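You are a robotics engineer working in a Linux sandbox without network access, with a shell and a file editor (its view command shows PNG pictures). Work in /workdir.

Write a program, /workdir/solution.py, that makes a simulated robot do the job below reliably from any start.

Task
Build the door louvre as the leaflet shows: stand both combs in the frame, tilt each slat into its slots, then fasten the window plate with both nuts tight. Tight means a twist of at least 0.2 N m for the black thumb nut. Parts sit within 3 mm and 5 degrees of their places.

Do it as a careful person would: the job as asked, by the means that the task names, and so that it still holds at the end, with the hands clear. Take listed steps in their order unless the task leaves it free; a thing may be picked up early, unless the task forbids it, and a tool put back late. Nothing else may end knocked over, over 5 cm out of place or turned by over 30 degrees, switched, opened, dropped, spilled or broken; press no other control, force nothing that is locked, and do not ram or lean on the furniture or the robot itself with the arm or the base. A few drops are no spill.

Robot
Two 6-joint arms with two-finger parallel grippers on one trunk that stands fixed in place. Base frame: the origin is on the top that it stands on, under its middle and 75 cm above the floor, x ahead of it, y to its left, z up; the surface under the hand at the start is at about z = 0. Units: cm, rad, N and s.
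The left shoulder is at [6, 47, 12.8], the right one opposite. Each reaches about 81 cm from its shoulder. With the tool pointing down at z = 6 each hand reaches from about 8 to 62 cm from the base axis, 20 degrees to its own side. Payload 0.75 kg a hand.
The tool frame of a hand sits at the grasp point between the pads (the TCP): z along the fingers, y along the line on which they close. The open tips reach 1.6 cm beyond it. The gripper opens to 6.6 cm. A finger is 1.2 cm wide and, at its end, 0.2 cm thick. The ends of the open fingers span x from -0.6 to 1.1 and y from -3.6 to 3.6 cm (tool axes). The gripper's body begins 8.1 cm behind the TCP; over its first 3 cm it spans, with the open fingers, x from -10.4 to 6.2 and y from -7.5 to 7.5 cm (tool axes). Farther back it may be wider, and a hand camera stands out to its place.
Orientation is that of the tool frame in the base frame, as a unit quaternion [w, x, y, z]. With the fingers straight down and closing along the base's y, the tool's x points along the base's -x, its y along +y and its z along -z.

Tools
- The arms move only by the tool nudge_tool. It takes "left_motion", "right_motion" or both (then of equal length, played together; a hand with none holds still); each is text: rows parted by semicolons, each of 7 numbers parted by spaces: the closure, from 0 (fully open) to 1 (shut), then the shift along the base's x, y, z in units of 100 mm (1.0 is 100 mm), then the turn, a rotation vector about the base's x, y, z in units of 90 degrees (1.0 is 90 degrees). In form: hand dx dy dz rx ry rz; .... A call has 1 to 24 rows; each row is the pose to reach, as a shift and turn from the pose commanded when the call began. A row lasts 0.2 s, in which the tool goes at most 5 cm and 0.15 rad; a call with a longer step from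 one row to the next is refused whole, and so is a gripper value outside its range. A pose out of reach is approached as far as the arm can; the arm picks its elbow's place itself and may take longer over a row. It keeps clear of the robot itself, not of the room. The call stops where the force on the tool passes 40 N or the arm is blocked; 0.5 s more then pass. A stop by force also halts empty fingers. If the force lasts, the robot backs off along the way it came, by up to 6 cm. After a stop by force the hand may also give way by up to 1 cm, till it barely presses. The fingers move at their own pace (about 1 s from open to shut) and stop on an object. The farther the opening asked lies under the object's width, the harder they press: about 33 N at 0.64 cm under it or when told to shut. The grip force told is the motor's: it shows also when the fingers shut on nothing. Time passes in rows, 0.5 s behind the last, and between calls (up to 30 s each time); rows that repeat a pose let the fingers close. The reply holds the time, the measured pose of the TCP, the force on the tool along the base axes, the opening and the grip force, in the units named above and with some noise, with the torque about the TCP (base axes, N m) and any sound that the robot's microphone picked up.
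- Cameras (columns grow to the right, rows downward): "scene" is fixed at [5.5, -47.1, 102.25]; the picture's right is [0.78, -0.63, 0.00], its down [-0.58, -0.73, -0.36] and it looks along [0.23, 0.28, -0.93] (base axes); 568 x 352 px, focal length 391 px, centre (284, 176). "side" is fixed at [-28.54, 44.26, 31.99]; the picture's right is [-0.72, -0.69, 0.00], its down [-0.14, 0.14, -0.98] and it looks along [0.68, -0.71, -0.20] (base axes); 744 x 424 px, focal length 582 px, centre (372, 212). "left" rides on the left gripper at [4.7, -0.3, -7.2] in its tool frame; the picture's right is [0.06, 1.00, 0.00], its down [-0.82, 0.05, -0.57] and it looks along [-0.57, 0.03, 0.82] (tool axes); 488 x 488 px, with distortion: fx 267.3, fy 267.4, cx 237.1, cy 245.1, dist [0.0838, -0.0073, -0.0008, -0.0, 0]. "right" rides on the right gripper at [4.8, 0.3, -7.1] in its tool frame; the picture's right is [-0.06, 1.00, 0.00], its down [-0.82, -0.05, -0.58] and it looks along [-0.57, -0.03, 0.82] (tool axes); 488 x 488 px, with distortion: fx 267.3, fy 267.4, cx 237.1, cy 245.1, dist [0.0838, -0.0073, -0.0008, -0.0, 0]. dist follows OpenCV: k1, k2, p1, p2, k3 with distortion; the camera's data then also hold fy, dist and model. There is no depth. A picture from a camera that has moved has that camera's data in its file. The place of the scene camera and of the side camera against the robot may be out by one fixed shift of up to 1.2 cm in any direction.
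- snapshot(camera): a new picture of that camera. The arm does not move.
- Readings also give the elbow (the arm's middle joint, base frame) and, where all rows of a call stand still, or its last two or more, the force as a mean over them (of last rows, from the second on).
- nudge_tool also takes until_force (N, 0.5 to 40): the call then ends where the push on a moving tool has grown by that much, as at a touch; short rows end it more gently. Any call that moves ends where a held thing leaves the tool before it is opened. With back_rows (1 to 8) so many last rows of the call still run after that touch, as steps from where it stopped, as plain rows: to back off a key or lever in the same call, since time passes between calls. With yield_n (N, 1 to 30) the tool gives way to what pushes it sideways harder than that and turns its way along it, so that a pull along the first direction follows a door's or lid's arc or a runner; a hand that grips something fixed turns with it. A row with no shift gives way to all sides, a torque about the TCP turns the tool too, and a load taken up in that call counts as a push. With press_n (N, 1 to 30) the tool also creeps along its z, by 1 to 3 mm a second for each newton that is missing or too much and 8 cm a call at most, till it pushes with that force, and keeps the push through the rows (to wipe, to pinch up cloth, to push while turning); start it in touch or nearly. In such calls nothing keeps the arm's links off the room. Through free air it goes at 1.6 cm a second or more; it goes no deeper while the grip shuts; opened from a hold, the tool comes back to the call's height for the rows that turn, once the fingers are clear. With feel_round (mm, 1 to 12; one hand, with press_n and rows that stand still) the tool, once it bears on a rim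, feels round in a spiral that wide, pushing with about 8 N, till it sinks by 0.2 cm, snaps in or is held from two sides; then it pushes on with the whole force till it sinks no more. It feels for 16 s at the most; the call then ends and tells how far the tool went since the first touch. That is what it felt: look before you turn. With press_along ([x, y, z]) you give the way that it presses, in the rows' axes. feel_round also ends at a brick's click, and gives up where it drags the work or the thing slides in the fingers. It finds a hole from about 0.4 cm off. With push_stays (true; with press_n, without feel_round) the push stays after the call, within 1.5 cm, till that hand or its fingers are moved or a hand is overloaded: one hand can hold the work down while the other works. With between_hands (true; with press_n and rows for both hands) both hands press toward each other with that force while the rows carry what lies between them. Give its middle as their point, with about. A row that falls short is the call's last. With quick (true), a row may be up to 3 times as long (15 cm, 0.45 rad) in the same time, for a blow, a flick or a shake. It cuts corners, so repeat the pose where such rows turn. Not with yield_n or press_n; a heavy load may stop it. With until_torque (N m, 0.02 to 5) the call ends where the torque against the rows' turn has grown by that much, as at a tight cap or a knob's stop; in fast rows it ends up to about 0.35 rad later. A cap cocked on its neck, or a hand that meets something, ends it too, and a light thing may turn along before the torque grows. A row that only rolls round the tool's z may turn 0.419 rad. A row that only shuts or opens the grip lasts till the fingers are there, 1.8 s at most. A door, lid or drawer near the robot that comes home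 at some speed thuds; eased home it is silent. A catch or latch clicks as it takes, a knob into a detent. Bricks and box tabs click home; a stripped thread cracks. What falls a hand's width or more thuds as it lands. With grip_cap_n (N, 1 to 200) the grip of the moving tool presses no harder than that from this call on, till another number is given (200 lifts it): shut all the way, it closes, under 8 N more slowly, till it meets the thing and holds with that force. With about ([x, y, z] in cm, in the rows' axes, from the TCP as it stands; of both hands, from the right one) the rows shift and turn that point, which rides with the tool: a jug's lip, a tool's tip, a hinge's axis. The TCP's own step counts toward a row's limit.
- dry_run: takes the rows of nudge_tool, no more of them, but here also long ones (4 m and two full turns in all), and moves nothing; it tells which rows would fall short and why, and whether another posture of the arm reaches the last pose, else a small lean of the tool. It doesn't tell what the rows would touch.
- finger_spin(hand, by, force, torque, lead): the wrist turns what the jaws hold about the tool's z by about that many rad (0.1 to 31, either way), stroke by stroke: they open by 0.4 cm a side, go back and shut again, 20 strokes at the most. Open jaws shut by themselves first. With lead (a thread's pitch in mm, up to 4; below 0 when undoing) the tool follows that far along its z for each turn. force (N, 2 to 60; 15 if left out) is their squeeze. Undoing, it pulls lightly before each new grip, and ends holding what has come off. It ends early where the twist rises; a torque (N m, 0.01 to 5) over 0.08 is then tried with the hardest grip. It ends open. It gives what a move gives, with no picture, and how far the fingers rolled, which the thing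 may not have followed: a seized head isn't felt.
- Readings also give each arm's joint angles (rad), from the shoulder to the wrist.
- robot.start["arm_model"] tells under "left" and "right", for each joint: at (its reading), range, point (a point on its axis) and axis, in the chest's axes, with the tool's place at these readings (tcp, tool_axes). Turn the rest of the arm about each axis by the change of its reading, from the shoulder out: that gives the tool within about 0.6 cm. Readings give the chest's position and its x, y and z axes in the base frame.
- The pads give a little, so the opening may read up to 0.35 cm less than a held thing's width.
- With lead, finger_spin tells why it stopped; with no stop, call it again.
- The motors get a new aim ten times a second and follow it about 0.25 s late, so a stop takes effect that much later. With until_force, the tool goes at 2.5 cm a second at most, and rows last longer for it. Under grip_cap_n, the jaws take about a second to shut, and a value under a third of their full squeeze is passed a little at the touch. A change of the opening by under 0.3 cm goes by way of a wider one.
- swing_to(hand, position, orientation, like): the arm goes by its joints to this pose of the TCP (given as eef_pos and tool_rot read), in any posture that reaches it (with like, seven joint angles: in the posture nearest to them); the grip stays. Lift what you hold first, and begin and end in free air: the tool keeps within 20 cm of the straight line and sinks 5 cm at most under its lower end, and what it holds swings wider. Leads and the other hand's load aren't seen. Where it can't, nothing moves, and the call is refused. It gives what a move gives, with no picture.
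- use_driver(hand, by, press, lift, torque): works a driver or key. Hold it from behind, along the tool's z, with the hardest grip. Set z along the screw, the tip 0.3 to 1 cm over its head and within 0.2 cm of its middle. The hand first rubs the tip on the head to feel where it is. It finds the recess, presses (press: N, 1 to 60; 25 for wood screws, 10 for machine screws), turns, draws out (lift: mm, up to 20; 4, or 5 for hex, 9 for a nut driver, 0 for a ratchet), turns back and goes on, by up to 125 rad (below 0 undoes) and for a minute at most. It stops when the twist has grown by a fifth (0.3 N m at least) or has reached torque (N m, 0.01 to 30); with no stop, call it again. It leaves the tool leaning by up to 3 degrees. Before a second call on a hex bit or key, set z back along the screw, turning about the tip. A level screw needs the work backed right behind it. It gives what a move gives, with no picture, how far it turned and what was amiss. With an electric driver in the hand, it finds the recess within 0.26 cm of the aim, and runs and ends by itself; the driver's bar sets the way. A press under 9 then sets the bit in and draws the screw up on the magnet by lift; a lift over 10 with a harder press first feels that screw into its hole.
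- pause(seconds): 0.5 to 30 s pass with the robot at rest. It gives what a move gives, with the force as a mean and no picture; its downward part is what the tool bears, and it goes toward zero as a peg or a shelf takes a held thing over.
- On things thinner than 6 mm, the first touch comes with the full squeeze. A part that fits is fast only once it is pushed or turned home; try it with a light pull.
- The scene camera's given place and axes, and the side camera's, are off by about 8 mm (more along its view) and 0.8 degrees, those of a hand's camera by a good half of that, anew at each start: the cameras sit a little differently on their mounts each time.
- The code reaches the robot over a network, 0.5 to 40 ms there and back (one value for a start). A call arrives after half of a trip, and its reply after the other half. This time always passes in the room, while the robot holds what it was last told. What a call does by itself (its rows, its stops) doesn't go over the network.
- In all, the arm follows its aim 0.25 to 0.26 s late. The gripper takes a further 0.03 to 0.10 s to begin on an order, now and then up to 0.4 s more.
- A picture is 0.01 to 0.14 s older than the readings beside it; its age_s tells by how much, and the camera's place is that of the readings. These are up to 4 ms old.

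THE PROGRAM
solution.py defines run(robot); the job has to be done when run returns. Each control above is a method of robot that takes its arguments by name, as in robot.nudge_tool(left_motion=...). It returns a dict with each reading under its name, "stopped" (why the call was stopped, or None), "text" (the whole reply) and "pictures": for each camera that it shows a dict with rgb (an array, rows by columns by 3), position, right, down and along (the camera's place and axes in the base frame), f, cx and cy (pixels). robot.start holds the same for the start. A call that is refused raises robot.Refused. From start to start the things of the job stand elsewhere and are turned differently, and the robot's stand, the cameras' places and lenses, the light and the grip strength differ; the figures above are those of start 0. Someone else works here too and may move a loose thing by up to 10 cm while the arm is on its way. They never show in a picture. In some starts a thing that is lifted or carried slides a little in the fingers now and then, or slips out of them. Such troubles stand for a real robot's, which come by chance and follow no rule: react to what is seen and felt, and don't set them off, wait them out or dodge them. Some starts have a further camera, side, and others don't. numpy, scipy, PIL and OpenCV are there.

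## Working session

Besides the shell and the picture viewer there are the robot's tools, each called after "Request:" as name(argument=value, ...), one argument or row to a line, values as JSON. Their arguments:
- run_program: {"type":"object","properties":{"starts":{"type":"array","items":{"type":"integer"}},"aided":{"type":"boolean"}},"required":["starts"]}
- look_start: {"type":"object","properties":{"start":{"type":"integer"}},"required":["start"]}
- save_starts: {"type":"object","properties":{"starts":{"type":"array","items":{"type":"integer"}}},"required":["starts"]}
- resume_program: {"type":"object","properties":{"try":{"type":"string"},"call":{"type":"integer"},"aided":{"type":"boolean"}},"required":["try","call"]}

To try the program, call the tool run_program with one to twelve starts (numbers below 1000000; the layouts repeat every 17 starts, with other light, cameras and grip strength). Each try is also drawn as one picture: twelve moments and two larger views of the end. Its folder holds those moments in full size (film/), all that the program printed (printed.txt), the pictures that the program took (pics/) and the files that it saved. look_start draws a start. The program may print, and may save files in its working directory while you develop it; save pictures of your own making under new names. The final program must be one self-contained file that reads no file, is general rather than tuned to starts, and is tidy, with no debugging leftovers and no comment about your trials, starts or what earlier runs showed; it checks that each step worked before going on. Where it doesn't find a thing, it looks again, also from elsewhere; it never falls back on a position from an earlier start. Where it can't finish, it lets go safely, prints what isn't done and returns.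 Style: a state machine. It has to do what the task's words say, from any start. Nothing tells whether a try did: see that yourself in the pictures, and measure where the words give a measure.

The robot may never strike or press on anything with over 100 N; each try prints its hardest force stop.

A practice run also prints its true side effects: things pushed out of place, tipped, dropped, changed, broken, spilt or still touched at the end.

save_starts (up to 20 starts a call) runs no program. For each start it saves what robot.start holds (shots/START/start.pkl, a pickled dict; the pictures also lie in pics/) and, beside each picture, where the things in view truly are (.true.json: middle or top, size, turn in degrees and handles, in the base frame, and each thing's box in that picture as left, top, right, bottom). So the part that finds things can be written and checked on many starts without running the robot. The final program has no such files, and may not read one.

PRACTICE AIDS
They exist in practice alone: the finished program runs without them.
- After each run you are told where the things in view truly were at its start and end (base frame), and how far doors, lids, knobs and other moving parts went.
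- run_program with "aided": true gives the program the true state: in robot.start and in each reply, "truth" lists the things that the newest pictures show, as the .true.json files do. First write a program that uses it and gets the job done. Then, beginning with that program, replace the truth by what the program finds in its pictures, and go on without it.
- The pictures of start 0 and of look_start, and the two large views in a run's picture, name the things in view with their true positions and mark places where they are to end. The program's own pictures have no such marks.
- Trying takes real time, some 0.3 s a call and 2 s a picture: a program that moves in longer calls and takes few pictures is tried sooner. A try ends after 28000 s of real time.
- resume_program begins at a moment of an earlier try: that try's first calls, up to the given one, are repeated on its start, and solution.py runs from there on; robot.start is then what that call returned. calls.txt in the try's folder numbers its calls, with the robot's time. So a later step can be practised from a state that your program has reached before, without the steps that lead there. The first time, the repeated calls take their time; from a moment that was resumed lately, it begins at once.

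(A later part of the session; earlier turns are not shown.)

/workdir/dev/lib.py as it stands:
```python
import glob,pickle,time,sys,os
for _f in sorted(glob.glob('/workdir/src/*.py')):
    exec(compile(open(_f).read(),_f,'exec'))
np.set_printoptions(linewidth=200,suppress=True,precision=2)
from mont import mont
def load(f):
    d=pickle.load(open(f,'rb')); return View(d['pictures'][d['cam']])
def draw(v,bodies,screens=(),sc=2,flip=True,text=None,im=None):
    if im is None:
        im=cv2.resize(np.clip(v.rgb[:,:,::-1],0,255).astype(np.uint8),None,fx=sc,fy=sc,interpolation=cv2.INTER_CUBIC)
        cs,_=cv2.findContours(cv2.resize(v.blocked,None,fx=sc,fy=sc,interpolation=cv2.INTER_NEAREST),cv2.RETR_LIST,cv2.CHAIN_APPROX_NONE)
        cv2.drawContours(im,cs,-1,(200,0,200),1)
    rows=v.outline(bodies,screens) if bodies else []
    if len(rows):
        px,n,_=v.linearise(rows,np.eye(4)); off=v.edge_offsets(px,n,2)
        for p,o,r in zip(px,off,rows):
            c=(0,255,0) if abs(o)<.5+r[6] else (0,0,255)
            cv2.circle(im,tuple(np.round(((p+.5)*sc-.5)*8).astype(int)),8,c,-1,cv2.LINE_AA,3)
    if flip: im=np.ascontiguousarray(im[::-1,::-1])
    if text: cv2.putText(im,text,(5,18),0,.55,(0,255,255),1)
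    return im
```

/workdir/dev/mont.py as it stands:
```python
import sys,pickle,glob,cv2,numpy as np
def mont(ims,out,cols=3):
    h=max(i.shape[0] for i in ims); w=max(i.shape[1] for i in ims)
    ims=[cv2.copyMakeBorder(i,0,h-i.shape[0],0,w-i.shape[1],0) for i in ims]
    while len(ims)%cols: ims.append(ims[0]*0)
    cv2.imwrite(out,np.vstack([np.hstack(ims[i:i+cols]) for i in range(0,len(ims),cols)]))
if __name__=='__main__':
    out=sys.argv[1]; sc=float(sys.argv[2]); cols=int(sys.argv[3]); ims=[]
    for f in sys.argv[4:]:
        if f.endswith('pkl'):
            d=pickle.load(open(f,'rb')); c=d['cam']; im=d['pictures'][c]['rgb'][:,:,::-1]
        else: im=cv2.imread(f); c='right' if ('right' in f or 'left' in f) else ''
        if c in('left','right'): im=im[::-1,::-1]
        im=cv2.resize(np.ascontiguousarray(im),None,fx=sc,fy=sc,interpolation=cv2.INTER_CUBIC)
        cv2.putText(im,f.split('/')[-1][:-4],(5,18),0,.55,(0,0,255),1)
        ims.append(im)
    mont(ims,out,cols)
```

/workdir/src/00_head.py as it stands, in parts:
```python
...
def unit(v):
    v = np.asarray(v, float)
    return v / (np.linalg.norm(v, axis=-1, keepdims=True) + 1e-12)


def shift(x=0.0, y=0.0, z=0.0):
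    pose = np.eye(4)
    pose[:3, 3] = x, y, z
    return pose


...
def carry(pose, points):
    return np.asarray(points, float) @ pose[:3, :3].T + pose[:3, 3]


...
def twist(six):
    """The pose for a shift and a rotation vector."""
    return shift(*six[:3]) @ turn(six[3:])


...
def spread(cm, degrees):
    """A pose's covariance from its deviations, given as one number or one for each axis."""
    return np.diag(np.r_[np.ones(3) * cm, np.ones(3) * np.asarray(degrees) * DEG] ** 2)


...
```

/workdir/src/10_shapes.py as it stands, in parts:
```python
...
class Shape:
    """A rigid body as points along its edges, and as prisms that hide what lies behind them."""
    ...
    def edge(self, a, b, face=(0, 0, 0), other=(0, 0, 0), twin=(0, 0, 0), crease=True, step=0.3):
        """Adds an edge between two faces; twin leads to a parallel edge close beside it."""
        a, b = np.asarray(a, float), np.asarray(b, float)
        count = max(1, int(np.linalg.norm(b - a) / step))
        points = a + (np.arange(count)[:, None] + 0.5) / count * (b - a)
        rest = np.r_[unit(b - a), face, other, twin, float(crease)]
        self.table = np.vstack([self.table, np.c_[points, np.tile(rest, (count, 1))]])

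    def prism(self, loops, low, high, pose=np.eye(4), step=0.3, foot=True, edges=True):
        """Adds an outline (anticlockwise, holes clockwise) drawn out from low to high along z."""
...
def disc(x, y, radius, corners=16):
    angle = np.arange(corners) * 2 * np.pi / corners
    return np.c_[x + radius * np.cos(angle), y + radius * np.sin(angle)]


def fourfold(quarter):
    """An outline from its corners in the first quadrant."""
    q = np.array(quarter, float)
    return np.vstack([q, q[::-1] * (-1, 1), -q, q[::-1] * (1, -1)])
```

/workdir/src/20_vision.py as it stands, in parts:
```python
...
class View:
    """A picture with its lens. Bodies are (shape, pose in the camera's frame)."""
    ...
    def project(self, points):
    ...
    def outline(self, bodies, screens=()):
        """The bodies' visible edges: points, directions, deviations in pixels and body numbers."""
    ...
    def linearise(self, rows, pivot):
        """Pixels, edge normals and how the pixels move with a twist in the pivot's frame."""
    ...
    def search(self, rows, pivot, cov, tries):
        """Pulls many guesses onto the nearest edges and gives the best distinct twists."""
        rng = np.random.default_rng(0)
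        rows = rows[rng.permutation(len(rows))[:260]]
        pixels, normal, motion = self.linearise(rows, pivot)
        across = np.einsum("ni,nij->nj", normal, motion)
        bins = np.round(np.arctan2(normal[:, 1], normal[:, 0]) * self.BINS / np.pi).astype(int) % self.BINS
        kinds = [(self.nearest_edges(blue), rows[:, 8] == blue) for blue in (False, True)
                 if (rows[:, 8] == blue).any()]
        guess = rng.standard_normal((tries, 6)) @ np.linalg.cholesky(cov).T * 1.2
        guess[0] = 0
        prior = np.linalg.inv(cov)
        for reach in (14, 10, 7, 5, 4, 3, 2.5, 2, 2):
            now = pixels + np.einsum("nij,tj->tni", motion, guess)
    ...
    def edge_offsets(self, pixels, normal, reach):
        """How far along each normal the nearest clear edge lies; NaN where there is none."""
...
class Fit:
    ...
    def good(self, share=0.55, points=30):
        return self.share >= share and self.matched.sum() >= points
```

```bash
cd /workdir/src; cat > 12_kit.py <<'EOF'

DIM = dict(comb_len=11.55, comb_w=2.2, pitch=2.15, slot_u=-7.53, slot_w=-0.13, lean=50.0, slot_half=0.15,
           lip_low=0.47, lip_low_u=0.36, lip_high=0.3, lip_high_u=0.13, comb_cu=0.25, comb_cw=0.4,
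           slat_len=5.35, slat_w=1.8, body=4.5, tab=1.1, slat_c=0.4, tab_c=0.2,
           base_x=7.0, base_y=13.1, base_t=0.3, open_x=4.16, open_y=10.3, wall_x=6.2, wall_in=10.83, wall_mid=11.6,
           wall_out=12.8, wall_z=4.7, groove=4.8, groove_half=0.18, mouth=0.37, mouth_z=0.45, stud_y=11.85,
           mark0=-6.8, mark1=-5.5, mark_y=4.0,
           p_len=13.1, p_w=6.2, win_l=10.0, win_w=3.9, p1=11.0, p1c=0.6, p2w=4.7, p2=12.4, p3w=3.35, p3c=0.4, hole_u=11.85, hole=0.35,
           frame_x=6.2, board_x=14.5, board_y=40.0)


def make_shapes(d):
    d = type("D", (), d)
    comb, slat, plate, frame, board, mark = Shape(blue=True), Shape(), Shape(), Shape(), Shape(), Shape()
    up = np.array([-np.cos(d.lean * DEG), np.sin(d.lean * DEG)])
    side = np.array([up[1], -up[0]]) * d.slot_half
    loop = [(-d.comb_len, -d.comb_w + d.comb_cw), (-d.comb_len + d.comb_cu, -d.comb_w), (d.comb_len - d.comb_cu, -d.comb_w),
            (d.comb_len, -d.comb_w + d.comb_cw), (d.comb_len, d.comb_w)]
    for i in range(8, -1, -1):
        foot = np.array([d.slot_u + i * d.pitch, d.slot_w])
        def rim(start, w): return start + up * (w - start[1]) / up[1]
        loop += [rim(foot + side, d.comb_w) + (d.lip_high_u, 0), rim(foot + side, d.comb_w - d.lip_high), foot + side,
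                 foot - side, rim(foot - side, d.comb_w - d.lip_low), rim(foot - side, d.comb_w) - (d.lip_low_u, 0)]
    comb.prism([loop + [(-d.comb_len, d.comb_w)]], -0.15, 0.15)
    slat.prism([fourfold([(d.slat_len, d.tab - d.tab_c), (d.slat_len - d.tab_c, d.tab), (d.body, d.tab), (d.body, d.slat_w - d.slat_c),
                          (d.body - d.slat_c, d.slat_w)])], -0.1, 0.1, step=0.2)
    plate.prism([fourfold([(d.p_len, d.p3w - d.p3c), (d.p_len - d.p3c, d.p3w), (d.p2, d.p3w), (d.p2, d.p2w), (d.p1, d.p2w),
                           (d.p1, d.p_w - d.p1c), (d.p1 - d.p1c, d.p_w)]), box(-d.win_l, d.win_l, -d.win_w, d.win_w)[::-1],
                 disc(d.hole_u, 0, d.hole)[::-1], disc(-d.hole_u, 0, d.hole)[::-1]], -0.1, 0.1)
    frame.prism([box(-d.base_x, d.base_x, -d.base_y, d.base_y), box(-d.open_x, d.open_x, -d.open_y, d.open_y)[::-1]], 0, d.base_t, foot=False, step=0.4)
    for end in (rz(0), rz(180)):
        wall = [(-d.wall_x, d.wall_in)]
        for g in (-d.groove, d.groove):
            wall += [(g - d.mouth, d.wall_in), (g - d.mouth, d.wall_mid), (g + d.mouth, d.wall_mid), (g + d.mouth, d.wall_in)]
        wall += [(d.wall_x, d.wall_in), (d.wall_x, d.wall_out), (-d.wall_x, d.wall_out)]
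        rot = end[:3, :3]
        for a, b in zip(wall, wall[1:] + wall[:1]):
            out = np.cross([b[0] - a[0], b[1] - a[1], 0], EZ)
            frame.edge(rot @ [*a, d.wall_z], rot @ [*b, d.wall_z], EZ, rot @ unit(out), step=0.25)
        for s in (-1, 1):
            for y, t in ((d.wall_in, -1), (d.wall_out, 1)):
                frame.edge(rot @ [s * d.wall_x, y, d.base_t], rot @ [s * d.wall_x, y, d.wall_z], rot @ EX * s, rot @ EY * t)
            for g in (-d.groove, d.groove):
                frame.edge(rot @ [g + s * d.groove_half, d.wall_in, 1.0], rot @ [g + s * d.groove_half, d.wall_in, d.wall_z - d.mouth_z], -rot @ EY, -rot @ EX * s)
        frame.prism([box(-d.wall_x, d.wall_x, d.wall_in, d.wall_out)], d.base_t, d.wall_z, end, edges=False)
    for a, b in zip(*(lambda q: (q, q[1:] + q[:1]))(box(d.mark0, d.mark1, -d.mark_y, d.mark_y))):
        frame.edge([*a, d.base_t], [*b, d.base_t], EZ, EZ)
    board.prism([box(-d.board_x, d.board_x, -d.board_y, d.board_y)], 0, 1.2, step=1.0)
    return comb, slat, plate, frame, board


COMB, SLAT, PLATE, FRAME, BOARD = make_shapes(DIM)
COMB_RESTS = [shift(-11.2, 0, 2.85) @ rz(-90), shift(0, -34.5, 2.85)]
SLAT_RESTS = [shift(-5.0, 0, 2.8) @ rz(90)] + [shift(x, 18.0 + 6.2 * i, 2.8) for i in range(4) for x in (-6.4, 7.4)]
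PLATE_REST = shift(0, -22.8, 2.8)
FRAME_REST = shift(6.2, 0, 1.2)


def finger_edges(width):
    """The edges of both fingers that the hand's camera sees, in the tool's frame."""
    shape = Shape()
    for s in (-1, 1):
        def at(x, y, z): return [x, s * (width / 2 + y), z]
        shape.edge(at(-0.5, 0, 1.6), at(-1.99, 0.4, -2.4), step=0.15)
        shape.edge(at(0.5, 0.11, 1.6), at(0.96, 1.26, -0.9), step=0.1)
        shape.edge(at(-0.5, 0, 1.6), at(0.5, 0, 1.6), step=0.08)
    shape.table[:, 6:9] = -EZ
    return shape


FINGER_HULLS = ([(-0.5, 0, 1.6), (0.5, 0, 1.6), (0.5, 0.11, 1.6), (1.3, 2.15, -2.8), (1.45, 0.6, -3.8),
                 (-3.2, 0.7, -5.6), (-3.2, 2.6, -5.6), (1.4, 2.6, -5.6)],
                [(1.3, 0.5, -3.6), (1.3, 2.4, -3.6), (2.35, 0.55, -4.7), (2.35, 2.6, -4.7), (2.3, 0.55, -6.3),
                 (2.3, 2.6, -6.3), (-3.2, 0.7, -5.6), (-3.2, 2.6, -5.6), (-2, 0.7, -8.0), (-2, 4.5, -8.0)])


def block_fingers(view, mount, width):
    """Marks the pixels that the hand's own fingers cover."""
    mask = np.zeros_like(view.blocked)
    for s in (-1, 1):
        for hull in FINGER_HULLS:
            points = carry(inv(mount), (np.array(hull) + (0, width / 2, 0)) * (1, s, 1))
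            flat = cv2.convexHull((points[:, :2] / points[:, 2:]).astype(np.float32))[:, 0]
            part = np.linspace(0, 1, 30)[None, :, None]
            rim = (flat[:, None] * (1 - part) + np.roll(flat, -1, 0)[:, None] * part).reshape(-1, 2)
            cv2.fillPoly(mask, [np.round(view.project(np.c_[rim, np.ones(len(rim))])).astype(np.int32)], 1)
    view.blocked = cv2.dilate(mask, np.ones((7, 7), np.uint8))

EOF
cd ../dev; cat > f3.py <<'EOF'
from lib import *
C0={'right':twist([4.7495, 0.28, -7.0568, -0.4689, -0.4986, 1.5749]),'left':twist([4.7445, -0.2845, -7.0206, -0.4896, -0.4623, 1.4594])}
def mount(v,side):
    f=v.fit([(finger_edges(6.6),inv(C0[side]))],np.eye(4),spread(.3,.4),tries=40)
    return C0[side]@inv(f.pose),f
if __name__=='__main__':
    L=[]
    for s in range(17):
        d=pickle.load(open(f'../shots/{s}/start.pkl','rb'))
        for side in ('left','right'):
            t=time.time(); v=View(d['pictures'][side]); m,f=mount(v,side); L.append(gap(C0[side],m)*[1,1,1,57,57,57])
            print(s,side,L[-1],f.share,f.matched,'%.2f'%(time.time()-t))
    print(np.mean(L,0),np.std(L,0))
    S=sorted(glob.glob('../runs/004_start0/snap*fing*.pkl')); W=[6.6,5,3.6,2.3,1,0]
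    V=[load(f) for f in S]; m,f=mount(V[0],'right'); print(gap(C0['right'],m))
    ims=[]
    for v,w in zip(V,W):
        block_fingers(v,m,w); ims.append(draw(v,[],sc=1))
    mont(ims,'../v/a.png',3)
EOF
python3 f3.py
```

```text
0 left [ 0.05  0.12 -0.55 -0.21 -0.2  -0.21] 0.9776119402985075 [131.] 0.14
0 right [-0.53 -0.23 -0.24  0.04  0.07  0.38] 0.9477611940298507 [127.] 0.13
1 left [ 0.14  0.33  0.03 -0.16  0.2  -0.  ] 0.9850746268656716 [132.] 0.12
1 right [ 0.06  0.14 -0.19 -0.01  0.02  0.15] 0.9402985074626866 [126.] 0.13
2 left [ 0.04  0.22 -0.3  -0.03  0.61 -0.12] 1.0 [134.] 0.12
2 right [-0.2   0.38  0.89  0.03  0.45  0.06] 0.9626865671641791 [129.] 0.13
3 left [-0.61  0.05 -0.35 -0.18  0.2  -0.26] 0.9850746268656716 [132.] 0.11
3 right [-0.32 -0.4  -0.29 -0.2   0.4   0.33] 0.9402985074626866 [126.] 0.12
4 left [ 0.56 -0.57 -0.82  0.1   0.39 -0.01] 0.9925373134328358 [133.] 0.11
4 right [-0.77  0.09 -0.56 -0.11 -0.24  0.16] 0.5223880597014925 [70.] 0.13
5 left [-0.96 -0.18  0.41 -0.29  0.38  0.1 ] 0.9477611940298507 [127.] 0.11
5 right [-0.6   0.36  0.14 -0.19  0.5  -0.32] 0.9328358208955224 [125.] 0.11
6 left [-0.05 -0.21 -0.68 -0.3   0.05  0.03] 0.9552238805970149 [128.] 0.12
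6 right [-0.82  0.32 -0.13  0.32  0.25 -0.05] 0.9701492537313433 [130.] 0.12
7 left [-0.52  0.24 -0.11 -0.12  0.31 -0.06] 1.0 [134.] 0.12
7 right [ 0.29 -0.06  0.05  0.06  0.09  0.04] 0.6940298507462687 [93.] 0.12
8 left [-0.35 -0.05 -0.24 -0.55  0.2  -0.2 ] 0.9925373134328358 [133.] 0.11
8 right [ 0.61  0.14 -0.1   0.28  0.35 -0.06] 0.9701492537313433 [130.] 0.12
9 left [-0.2   0.4  -0.36 -0.38  0.16 -0.12] 1.0 [134.] 0.12
9 right [-0.23 -0.31 -0.26 -0.03  0.4   0.2 ] 0.7985074626865671 [107.] 0.12
10 left [-0.43 -0.39 -0.4   0.08  0.27 -0.15] 0.9776119402985075 [131.] 0.12
10 right [-0.43 -0.22 -0.64 -0.19  0.16  0.27] 0.8955223880597015 [120.] 0.12
11 left [-0.42  0.02 -0.02 -0.13  0.13  0.  ] 0.9253731343283582 [124.] 0.12
11 right [-0.47  0.32 -0.45 -0.02  0.35 -0.1 ] 0.9477611940298507 [127.] 0.12
12 left [-0.39 -0.22 -0.4   0.13  0.19 -0.4 ] 0.9701492537313433 [130.] 0.12
12 right [-0.59  0.15  0.53  0.46  0.3   0.13] 0.9925373134328358 [133.] 0.12
13 left [-0.26 -0.26 -0.02 -0.09  0.32 -0.42] 0.9402985074626866 [126.] 0.12
13 right [-0.05 -0.11  0.13 -0.05 -0.06  0.19] 0.5298507462686567 [71.] 0.12
14 left [-0.3   0.22 -0.88 -0.24 -0.   -0.12] 0.9477611940298507 [127.] 0.11
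14 right [ 0.56 -0.12 -0.75  0.35  0.12 -0.09] 0.9402985074626866 [126.] 0.12
15 left [-0.54  0.38 -0.03 -0.17  0.14 -0.52] 0.7985074626865671 [107.] 0.12
15 right [-0.35  0.47 -0.74 -0.02  0.24  0.15] 0.9104477611940298 [122.] 0.11
16 left [-0.67 -0.04 -0.03 -0.69  0.07 -0.17] 0.9925373134328358 [133.] 0.12
16 right [ 0.05 -0.01 -0.44  0.04  0.31  0.13] 0.9925373134328358 [133.] 0.12
[-0.26  0.03 -0.23 -0.07  0.21 -0.03] [0.38 0.26 0.38 0.23 0.18 0.21]
[-0.53 -0.23 -0.23  0.    0.    0.01]
```

View /workdir/v/a.png

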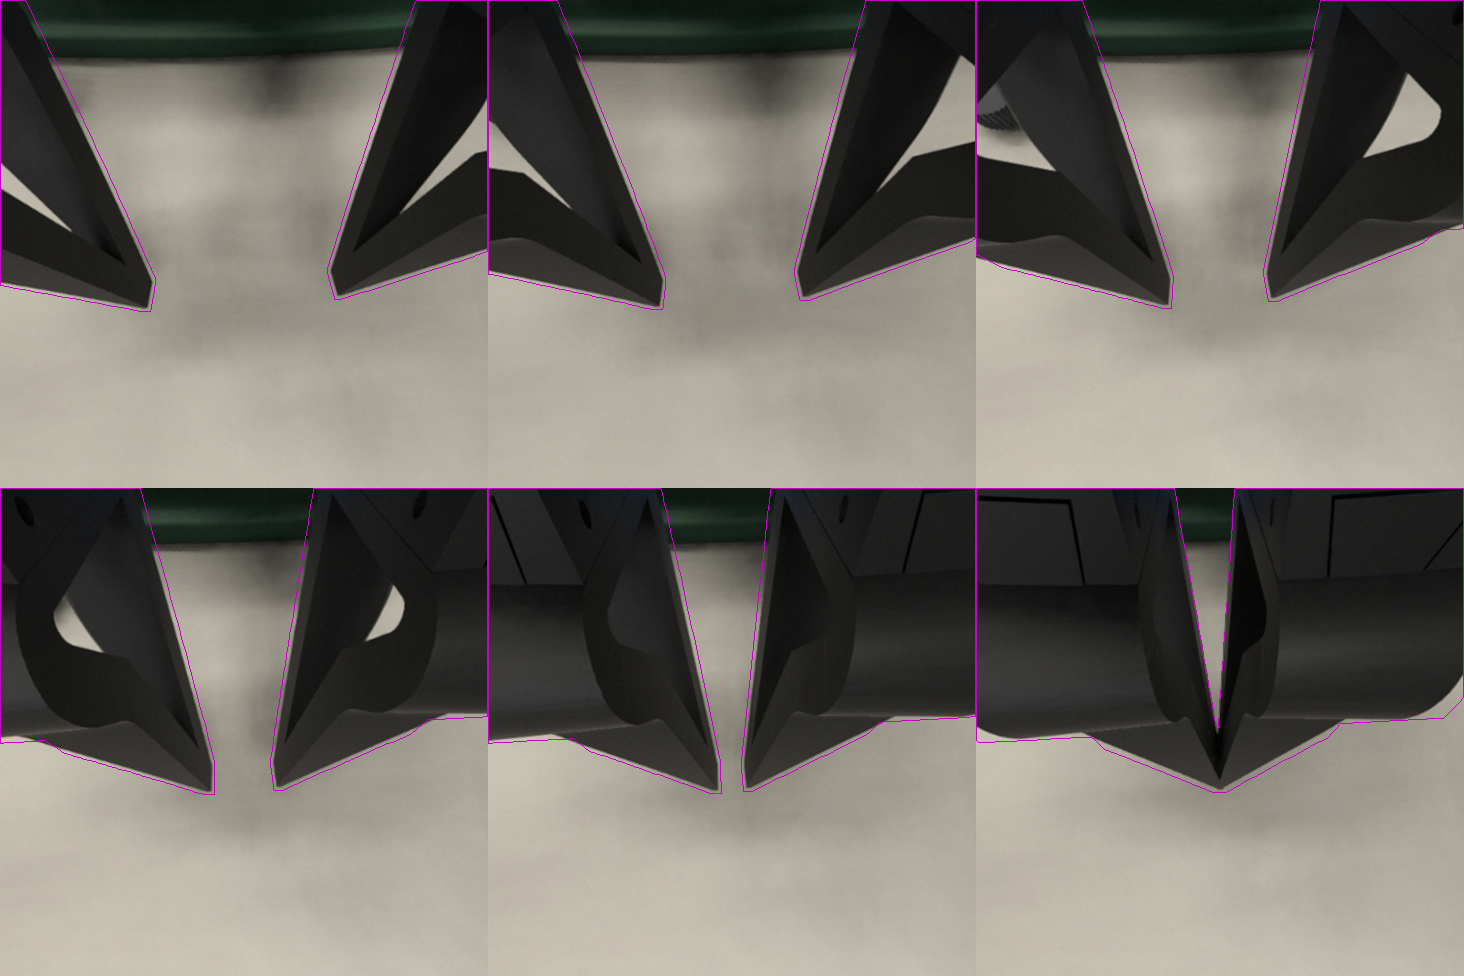

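```bash
cd /workdir/src; python3 - <<'EOF'
s=open('12_kit.py').read()
s=s.replace("def at(x, y, z): return [x, s * (width / 2 + y), z]","def at(x, y, z): return [x + 0.26, s * (width / 2 + y), z + 0.23]")
s=s.replace("(np.array(hull) + (0, width / 2, 0))","(np.array(hull) + (0.26, width / 2, 0.23))")
open('12_kit.py','w').write(s)
EOF
cd ../dev; sed -i 's/spread(.3,.4),tries=40/spread(.4,.35),tries=120/' f3.py; cat > f4.py <<'EOF'
from lib import *
from f3 import mount,C0
from scipy.spatial import cKDTree
def kit(shapes):
    c,s,p,f,b=shapes
    return [(f,FRAME_REST),(b,np.eye(4)),(p,PLATE_REST)]+[(c,r) for r in COMB_RESTS]+[(s,r) for r in SLAT_RESTS]
data=[]; ims=[]
def add(v,m,K,name):
    block_fingers(v,m,6.6); t=time.time()
    cam=v.told
    B=[(s,inv(cam)@K@r) for s,r in kit((COMB,SLAT,PLATE,FRAME,BOARD))]
    f=v.fit(B,np.eye(4),spread(.6,2.),tries=100)
    cam=cam@inv(f.pose)
    print(name,gap(v.told,cam)*[1,1,1,57,57,57],'%.2f'%f.share,f.matched.sum(),'%.2fs'%(time.time()-t))
    ims.append(draw(v,[(s,f.pose@p) for s,p in B],sc=1.3,text=name))
    if f.good(): data.append((v,inv(K)@cam))
K=shift(36.2,-24.5,0)
d=pickle.load(open(f'../shots/0/start.pkl','rb')); m,_=mount(View(d['pictures']['right']),'right')
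for f in sorted(glob.glob('../runs/003_start0/snap*.pkl'))[6:18]+sorted(glob.glob('../runs/004_start0/snap*.pkl'))[:2]: add(load(f),m,K,f[-20:])
m,_=mount(View(d['pictures']['left']),'left'); add(load('../runs/004_start0/snap_008_grip.pkl'),m,K,'grip')
mont(ims[:9],'../v/a.png',3); mont(ims[9:],'../v/b.png',3); ims=[]
for s in range(17):
    d=pickle.load(open(f'../shots/{s}/start.pkl','rb'))
    for side in ('left','right'):
        v=View(d['pictures'][side]); m,f=mount(v,side)
        if f.share<.85: print('mount',f.share)
        if s not in(2,9) or side=='right': add(v,m,shift(36.2,-24.5-5*(s==12),0),f'{s}{side}')
for v,_ in data: v.nearest={}
pickle.dump([(v.__dict__,c) for v,c in data],open('/tmp/ba.pkl','wb'))
EOF
python3 f4.py
```

```text
0/snap_006_frame.pkl [ 0.27 -0.38  0.24  0.07  0.52 -0.23] 0.92 641.0 0.29s
/snap_007_frameL.pkl [ 0.22 -0.45  0.18  0.18  0.46 -0.18] 0.90 376.0 0.19s
/snap_008_frameR.pkl [ 0.29 -0.14  0.21 -0.48  0.5  -0.39] 0.80 282.0 0.15s
0/snap_009_wallL.pkl [ 0.33 -0.02  0.08  0.57  0.93 -0.39] 0.96 1259.0 0.18s
0/snap_010_wallR.pkl [-0.21 -0.18  0.05 -0.6   0.8  -0.35] 0.88 943.0 0.28s
t0/snap_011_comb.pkl [ 0.33 -0.33  0.24  0.05  0.69 -0.35] 0.95 673.0 0.24s
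0/snap_012_combL.pkl [ 0.36 -0.31  0.25 -0.25  0.98 -0.19] 0.91 457.0 0.20s
0/snap_013_combR.pkl [ 0.35 -0.33  0.24  0.18  0.74 -0.51] 0.86 417.0 0.20s
0/snap_014_plate.pkl [ 0.15 -0.21  0.22  0.26  0.11 -0.42] 0.93 567.0 0.20s
/snap_015_plateF.pkl [ 0.24 -0.34  0.22  0.58  0.46 -0.39] 0.85 200.0 0.25s
/snap_016_plateN.pkl [ 0.29 -0.28  0.21  0.58  0.3  -0.54] 0.85 318.0 0.21s
0/snap_017_comb2.pkl [ 0.15 -0.07  0.25  0.21 -0.04 -0.5 ] 0.91 407.0 0.22s
rt0/snap_000_nut.pkl [ 0.32 -0.42  0.3  -0.32  0.62 -0.38] 0.84 408.0 0.21s
rt0/snap_001_nut.pkl [ 0.37 -0.54  0.21 -0.53  0.06 -0.51] 0.84 757.0 0.25s
grip [ 0.22  0.23 -0.64  1.31 -3.95 -2.96] 0.73 1516.0 0.33s
0left [-1.12 -0.45  0.15  1.44 -4.73 -2.31] 0.98 889.0 0.08s
0right [ 0.27 -0.36  0.32 -0.07  0.68 -0.17] 0.94 1193.0 0.14s
1left [-0.71  0.39 -0.16 -0.54 -0.78 -3.46] 0.97 970.0 0.07s
1right [-0.37  0.13 -0.02 -2.18 -2.17  3.14] 0.94 1132.0 0.25s
2right [-0.07  0.27 -0.55  3.16  3.28 -2.01] 0.90 1024.0 0.23s
3left [ 0.1   0.09  0.49 -1.39  0.46 -0.35] 0.98 903.0 0.07s
3right [ 0.1  -0.37  0.42  0.65  0.61 -1.78] 0.93 1033.0 0.14s
4left [-1.17 -1.07  0.56  0.39 -2.19 -0.68] 0.98 998.0 0.10s
4right [ 0.95 -0.08  0.37  0.81  1.58  2.47] 0.91 842.0 0.07s
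5left [ 0.11 -0.36 -0.43 -1.03 -1.56 -2.  ] 0.98 1176.0 0.13s
5right [ 0.73 -0.14 -0.12 -1.57  1.25  1.23] 0.95 1758.0 0.16s
6left [-0.56  0.06  1.01 -2.2   0.94 -1.63] 0.99 1325.0 0.22s
6right [ 0.31  0.39  0.56  2.86  2.69 -1.72] 0.97 1567.0 0.15s
7left [-0.48 -0.47 -0.92  3.46 -4.09  1.45] 0.98 834.0 0.07s
mount 0.6865671641791045
7right [-0.8  -0.02  1.03 -2.25  0.21 -3.88] 0.97 1578.0 0.15s
8left [-0.49 -0.55  0.07 -0.55 -1.39  1.71] 1.00 791.0 0.06s
8right [-0.88  0.6   0.16  1.14  0.22 -4.93] 0.94 1177.0 0.07s
mount 0.7910447761194029
9right [-0.06 -0.34  0.26  0.83  1.17 -0.42] 0.96 1615.0 0.14s
10left [ 0.4   0.27  0.46  2.33 -1.07 -3.95] 0.99 1095.0 0.12s
10right [ 0.51 -0.62  0.9   0.49  1.91 -2.83] 0.95 1927.0 0.15s
11left [ 0.13  0.52  0.25 -2.03  2.17 -1.43] 0.95 1218.0 0.13s
11right [ 0.23  0.42  0.8   1.36  1.66 -2.65] 0.96 1543.0 0.15s
12left [ 0.29  0.31  0.62  0.35  1.57 -0.42] 1.00 685.0 0.06s
12right [ 0.03  0.47 -0.84 -1.82 -2.05 -0.42] 0.86 556.0 0.15s
13left [-0.39 -0.33  0.23 -2.29  1.26  1.19] 0.98 977.0 0.07s
13right [ 0.2  -0.93  0.33 -0.18  1.63 -2.09] 0.96 1718.0 0.16s
14left [-0.26 -0.47  0.68  0.01 -0.73  6.53] 0.99 854.0 0.07s
14right [-0.5   0.54  0.22 -4.14 -1.75 -3.28] 0.97 2183.0 0.17s
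15left [ 0.33  0.63  0.01 -0.93  1.15  1.16] 0.98 901.0 0.07s
15right [-0.    0.55  0.65  0.31 -1.18  2.54] 0.95 1592.0 0.22s
16left [-0.1  -0.76 -0.39  1.2  -2.54  1.62] 0.97 872.0 0.10s
16right [-0.12 -0.34  0.56  0.24  2.1   0.77] 0.92 924.0 0.09s
```

View /workdir/v/a.png

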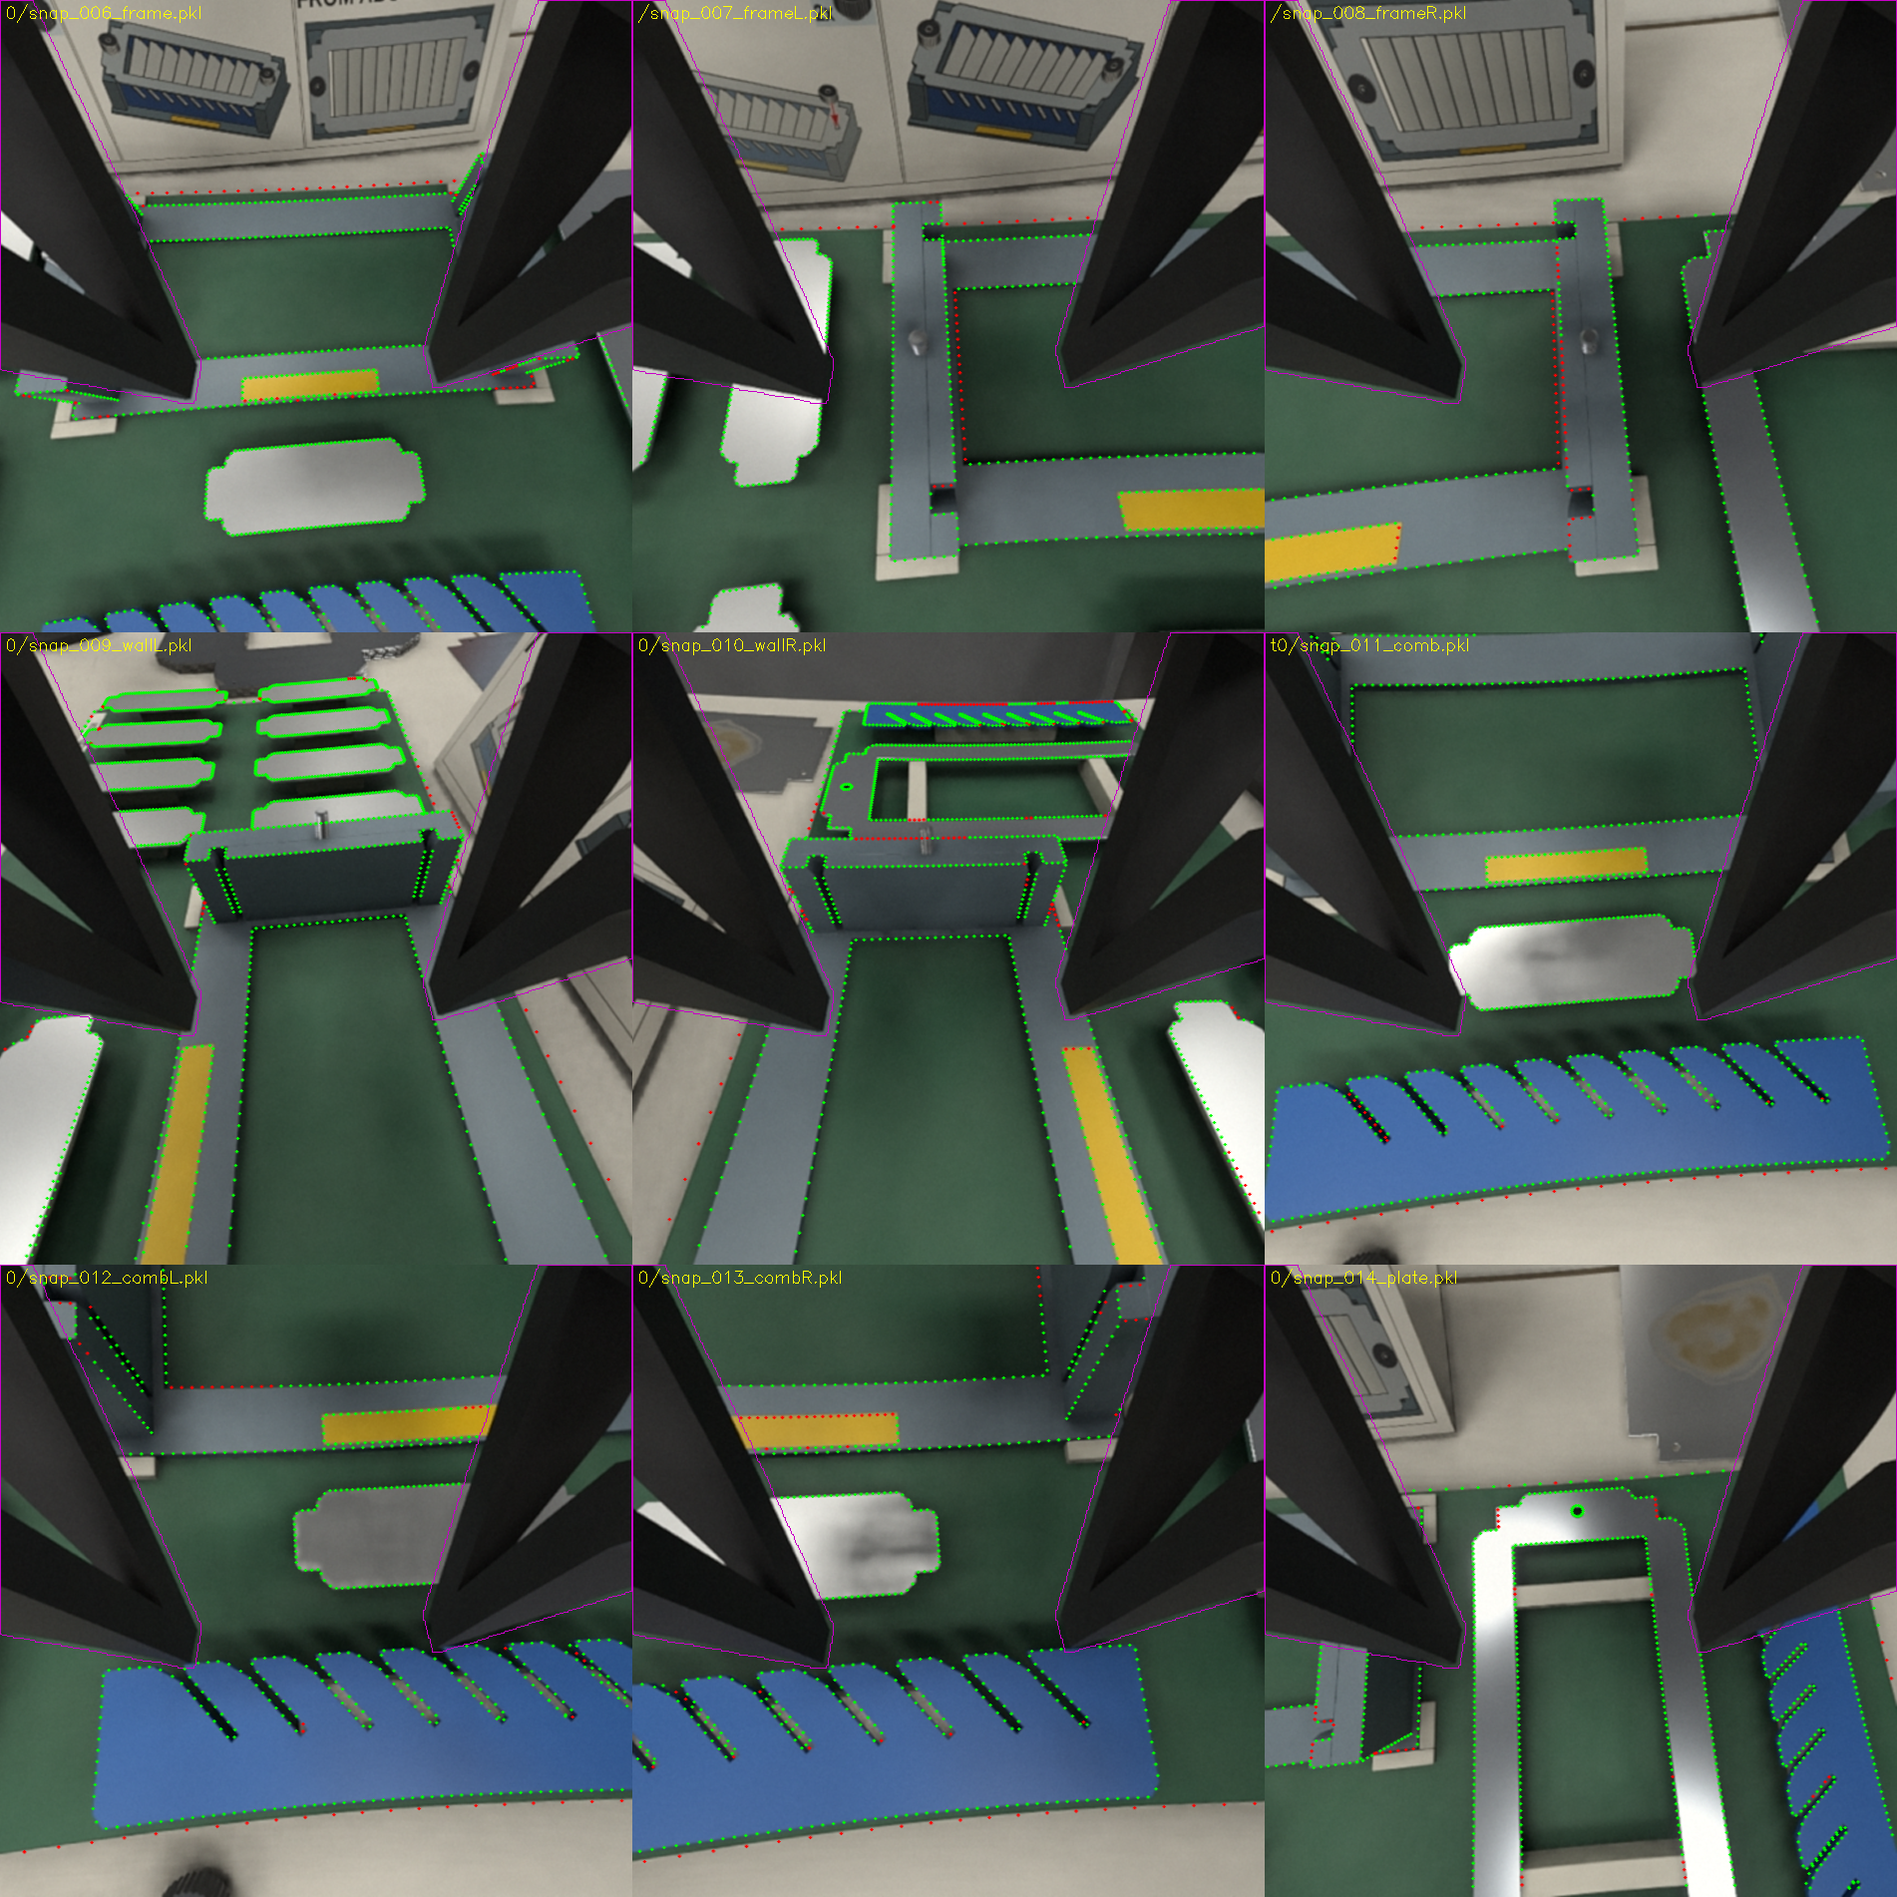

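```bash
cd /workdir/dev; cat > ba.py <<'EOF'
from lib import *
from scipy.spatial import cKDTree
data=[]
for d,c in pickle.load(open('/tmp/ba.pkl','rb')):
    v=View.__new__(View); v.__dict__=d; data.append([v,c])
P=dict(DIM); P.update(board_x=14.3,c1x=-11.2,c2y=-34.5,s0x=-5.0,sy0=18.0,sdy=6.2,sx1=-6.4,sx2=7.4,py=-22.8,zs=2.8)
fixed={'stud_y','zs','sdy','mouth_z'}
names=[k for k in P if k not in fixed]
def kit(P):
    c,s,p,f,b=make_shapes(P); z=P['zs']
    return [(f,shift(P['frame_x'],0,1.2)),(b,np.eye(4)),(p,shift(0,P['py'],z)),(c,shift(P['c1x'],0,z+.05)@rz(-90)),(c,shift(0,P['c2y'],z+.05)),(s,shift(P['s0x'],0,z)@rz(90))]+[(s,shift(x,P['sy0']+P['sdy']*i,z)) for i in range(4) for x in (P['sx1'],P['sx2'])]
def pts(B): return np.vstack([carry(p,s.table[:,:3]) for s,p in B])
for it in range(4):
    for k in names: P[k]+=1.3e-4
    B=kit(P); X=pts(B); tree=cKDTree(X); D=[]
    for k in names:
        for e in (1e-6,-1e-6):
            Q=dict(P); Q[k]+=e; Y=pts(kit(Q))
            if Y.shape==X.shape: D.append((Y-X)/e); break
        else: print('fail',k); D.append(X*0)
    D=np.stack(D,-1)
    n=len(names); H=np.eye(n)/.2**2; g=np.zeros(n); res=[]
    for rec in data:
        v,cam=rec
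        f=v.fit([(s,inv(cam)@p) for s,p in B],np.eye(4),spread(.3,1),tries=0); cam=rec[1]=cam@inv(f.pose)
        rows=v.outline([(s,inv(cam)@p) for s,p in B]); idx=tree.query(carry(cam,rows[:,:3]))[1]
        px,nm,mo=v.linearise(rows,np.eye(4)); off=v.edge_offsets(px,nm,3 if it<2 else 2); A=np.einsum('ni,nij->nj',nm,mo)
        J=np.einsum('nj,njk->nk',A[:,:3]@cam[:3,:3].T,D[idx])
        ok=~np.isnan(off); off=np.nan_to_num(off); w=ok/(1+(off/rows[:,6]/(2 if it<2 else 1))**2)**2/rows[:,6]**2*np.minimum(1,(20/rows[:,2])**2)
        Hcc=(A.T*w)@A+np.eye(6)*1e-3; Hcp=(A.T*w)@J; S=np.linalg.solve(Hcc,Hcp)
        H+=(J.T*w)@J-Hcp.T@S; g+=J.T@(w*off)-S.T@(A.T@(w*off)); res.append(np.median(np.abs(off[ok])))
    step=np.linalg.solve(H,g); sd=np.sqrt(np.diag(np.linalg.inv(H)))
    for k,s_ in zip(names,step): P[k]+=s_
    print(np.mean(res))
print(', '.join('%s=%.3f(%.3f)'%(k,P[k],s) for k,s in zip(names,sd)))
EOF
time python3 ba.py
```

```text
0.28391830163433196
0.15337636567493704
0.14466437095023216
0.14367486710878127
comb_len=11.570(0.005), comb_w=2.199(0.001), pitch=2.152(0.001), slot_u=-7.511(0.005), slot_w=-0.182(0.005), lean=50.021(0.079), slot_half=0.157(0.001), lip_low=0.514(0.013), lip_low_u=0.380(0.010), lip_high=0.305(0.182), lip_high_u=0.140(0.084), comb_cu=0.290(0.114), comb_cw=0.425(0.165), slat_len=5.367(0.002), slat_w=1.820(0.001), body=4.512(0.003), tab=1.117(0.002), slat_c=0.411(0.004), tab_c=0.223(0.005), base_x=6.998(0.003), base_y=13.139(0.010), base_t=0.425(0.005), open_x=4.198(0.003), open_y=10.407(0.006), wall_x=6.192(0.003), wall_in=10.809(0.004), wall_mid=11.608(0.006), wall_out=12.810(0.005), wall_z=4.801(0.003), groove=4.747(0.003), groove_half=0.190(0.002), mouth=0.379(0.003), mark0=-6.816(0.004), mark1=-5.485(0.003), mark_y=4.019(0.005), p_len=13.108(0.006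), p_w=6.220(0.004), win_l=9.975(0.005), win_w=3.971(0.003), p1=11.009(0.008), p1c=0.607(0.013), p2w=4.816(0.007), p2=12.407(0.007), p3w=3.414(0.011), p3c=0.404(0.017), hole_u=11.788(0.008), hole=0.332(0.005), frame_x=6.206(0.004), board_x=14.422(0.005), board_y=39.955(0.009), c1x=-11.200(0.004), c2y=-34.518(0.012), s0x=-4.991(0.004), sy0=18.011(0.006), sx1=-6.393(0.004), sx2=7.397(0.005), py=-22.802(0.008)
real	0m18.902s
user	0m30.208s
sys	0m0.605s
```

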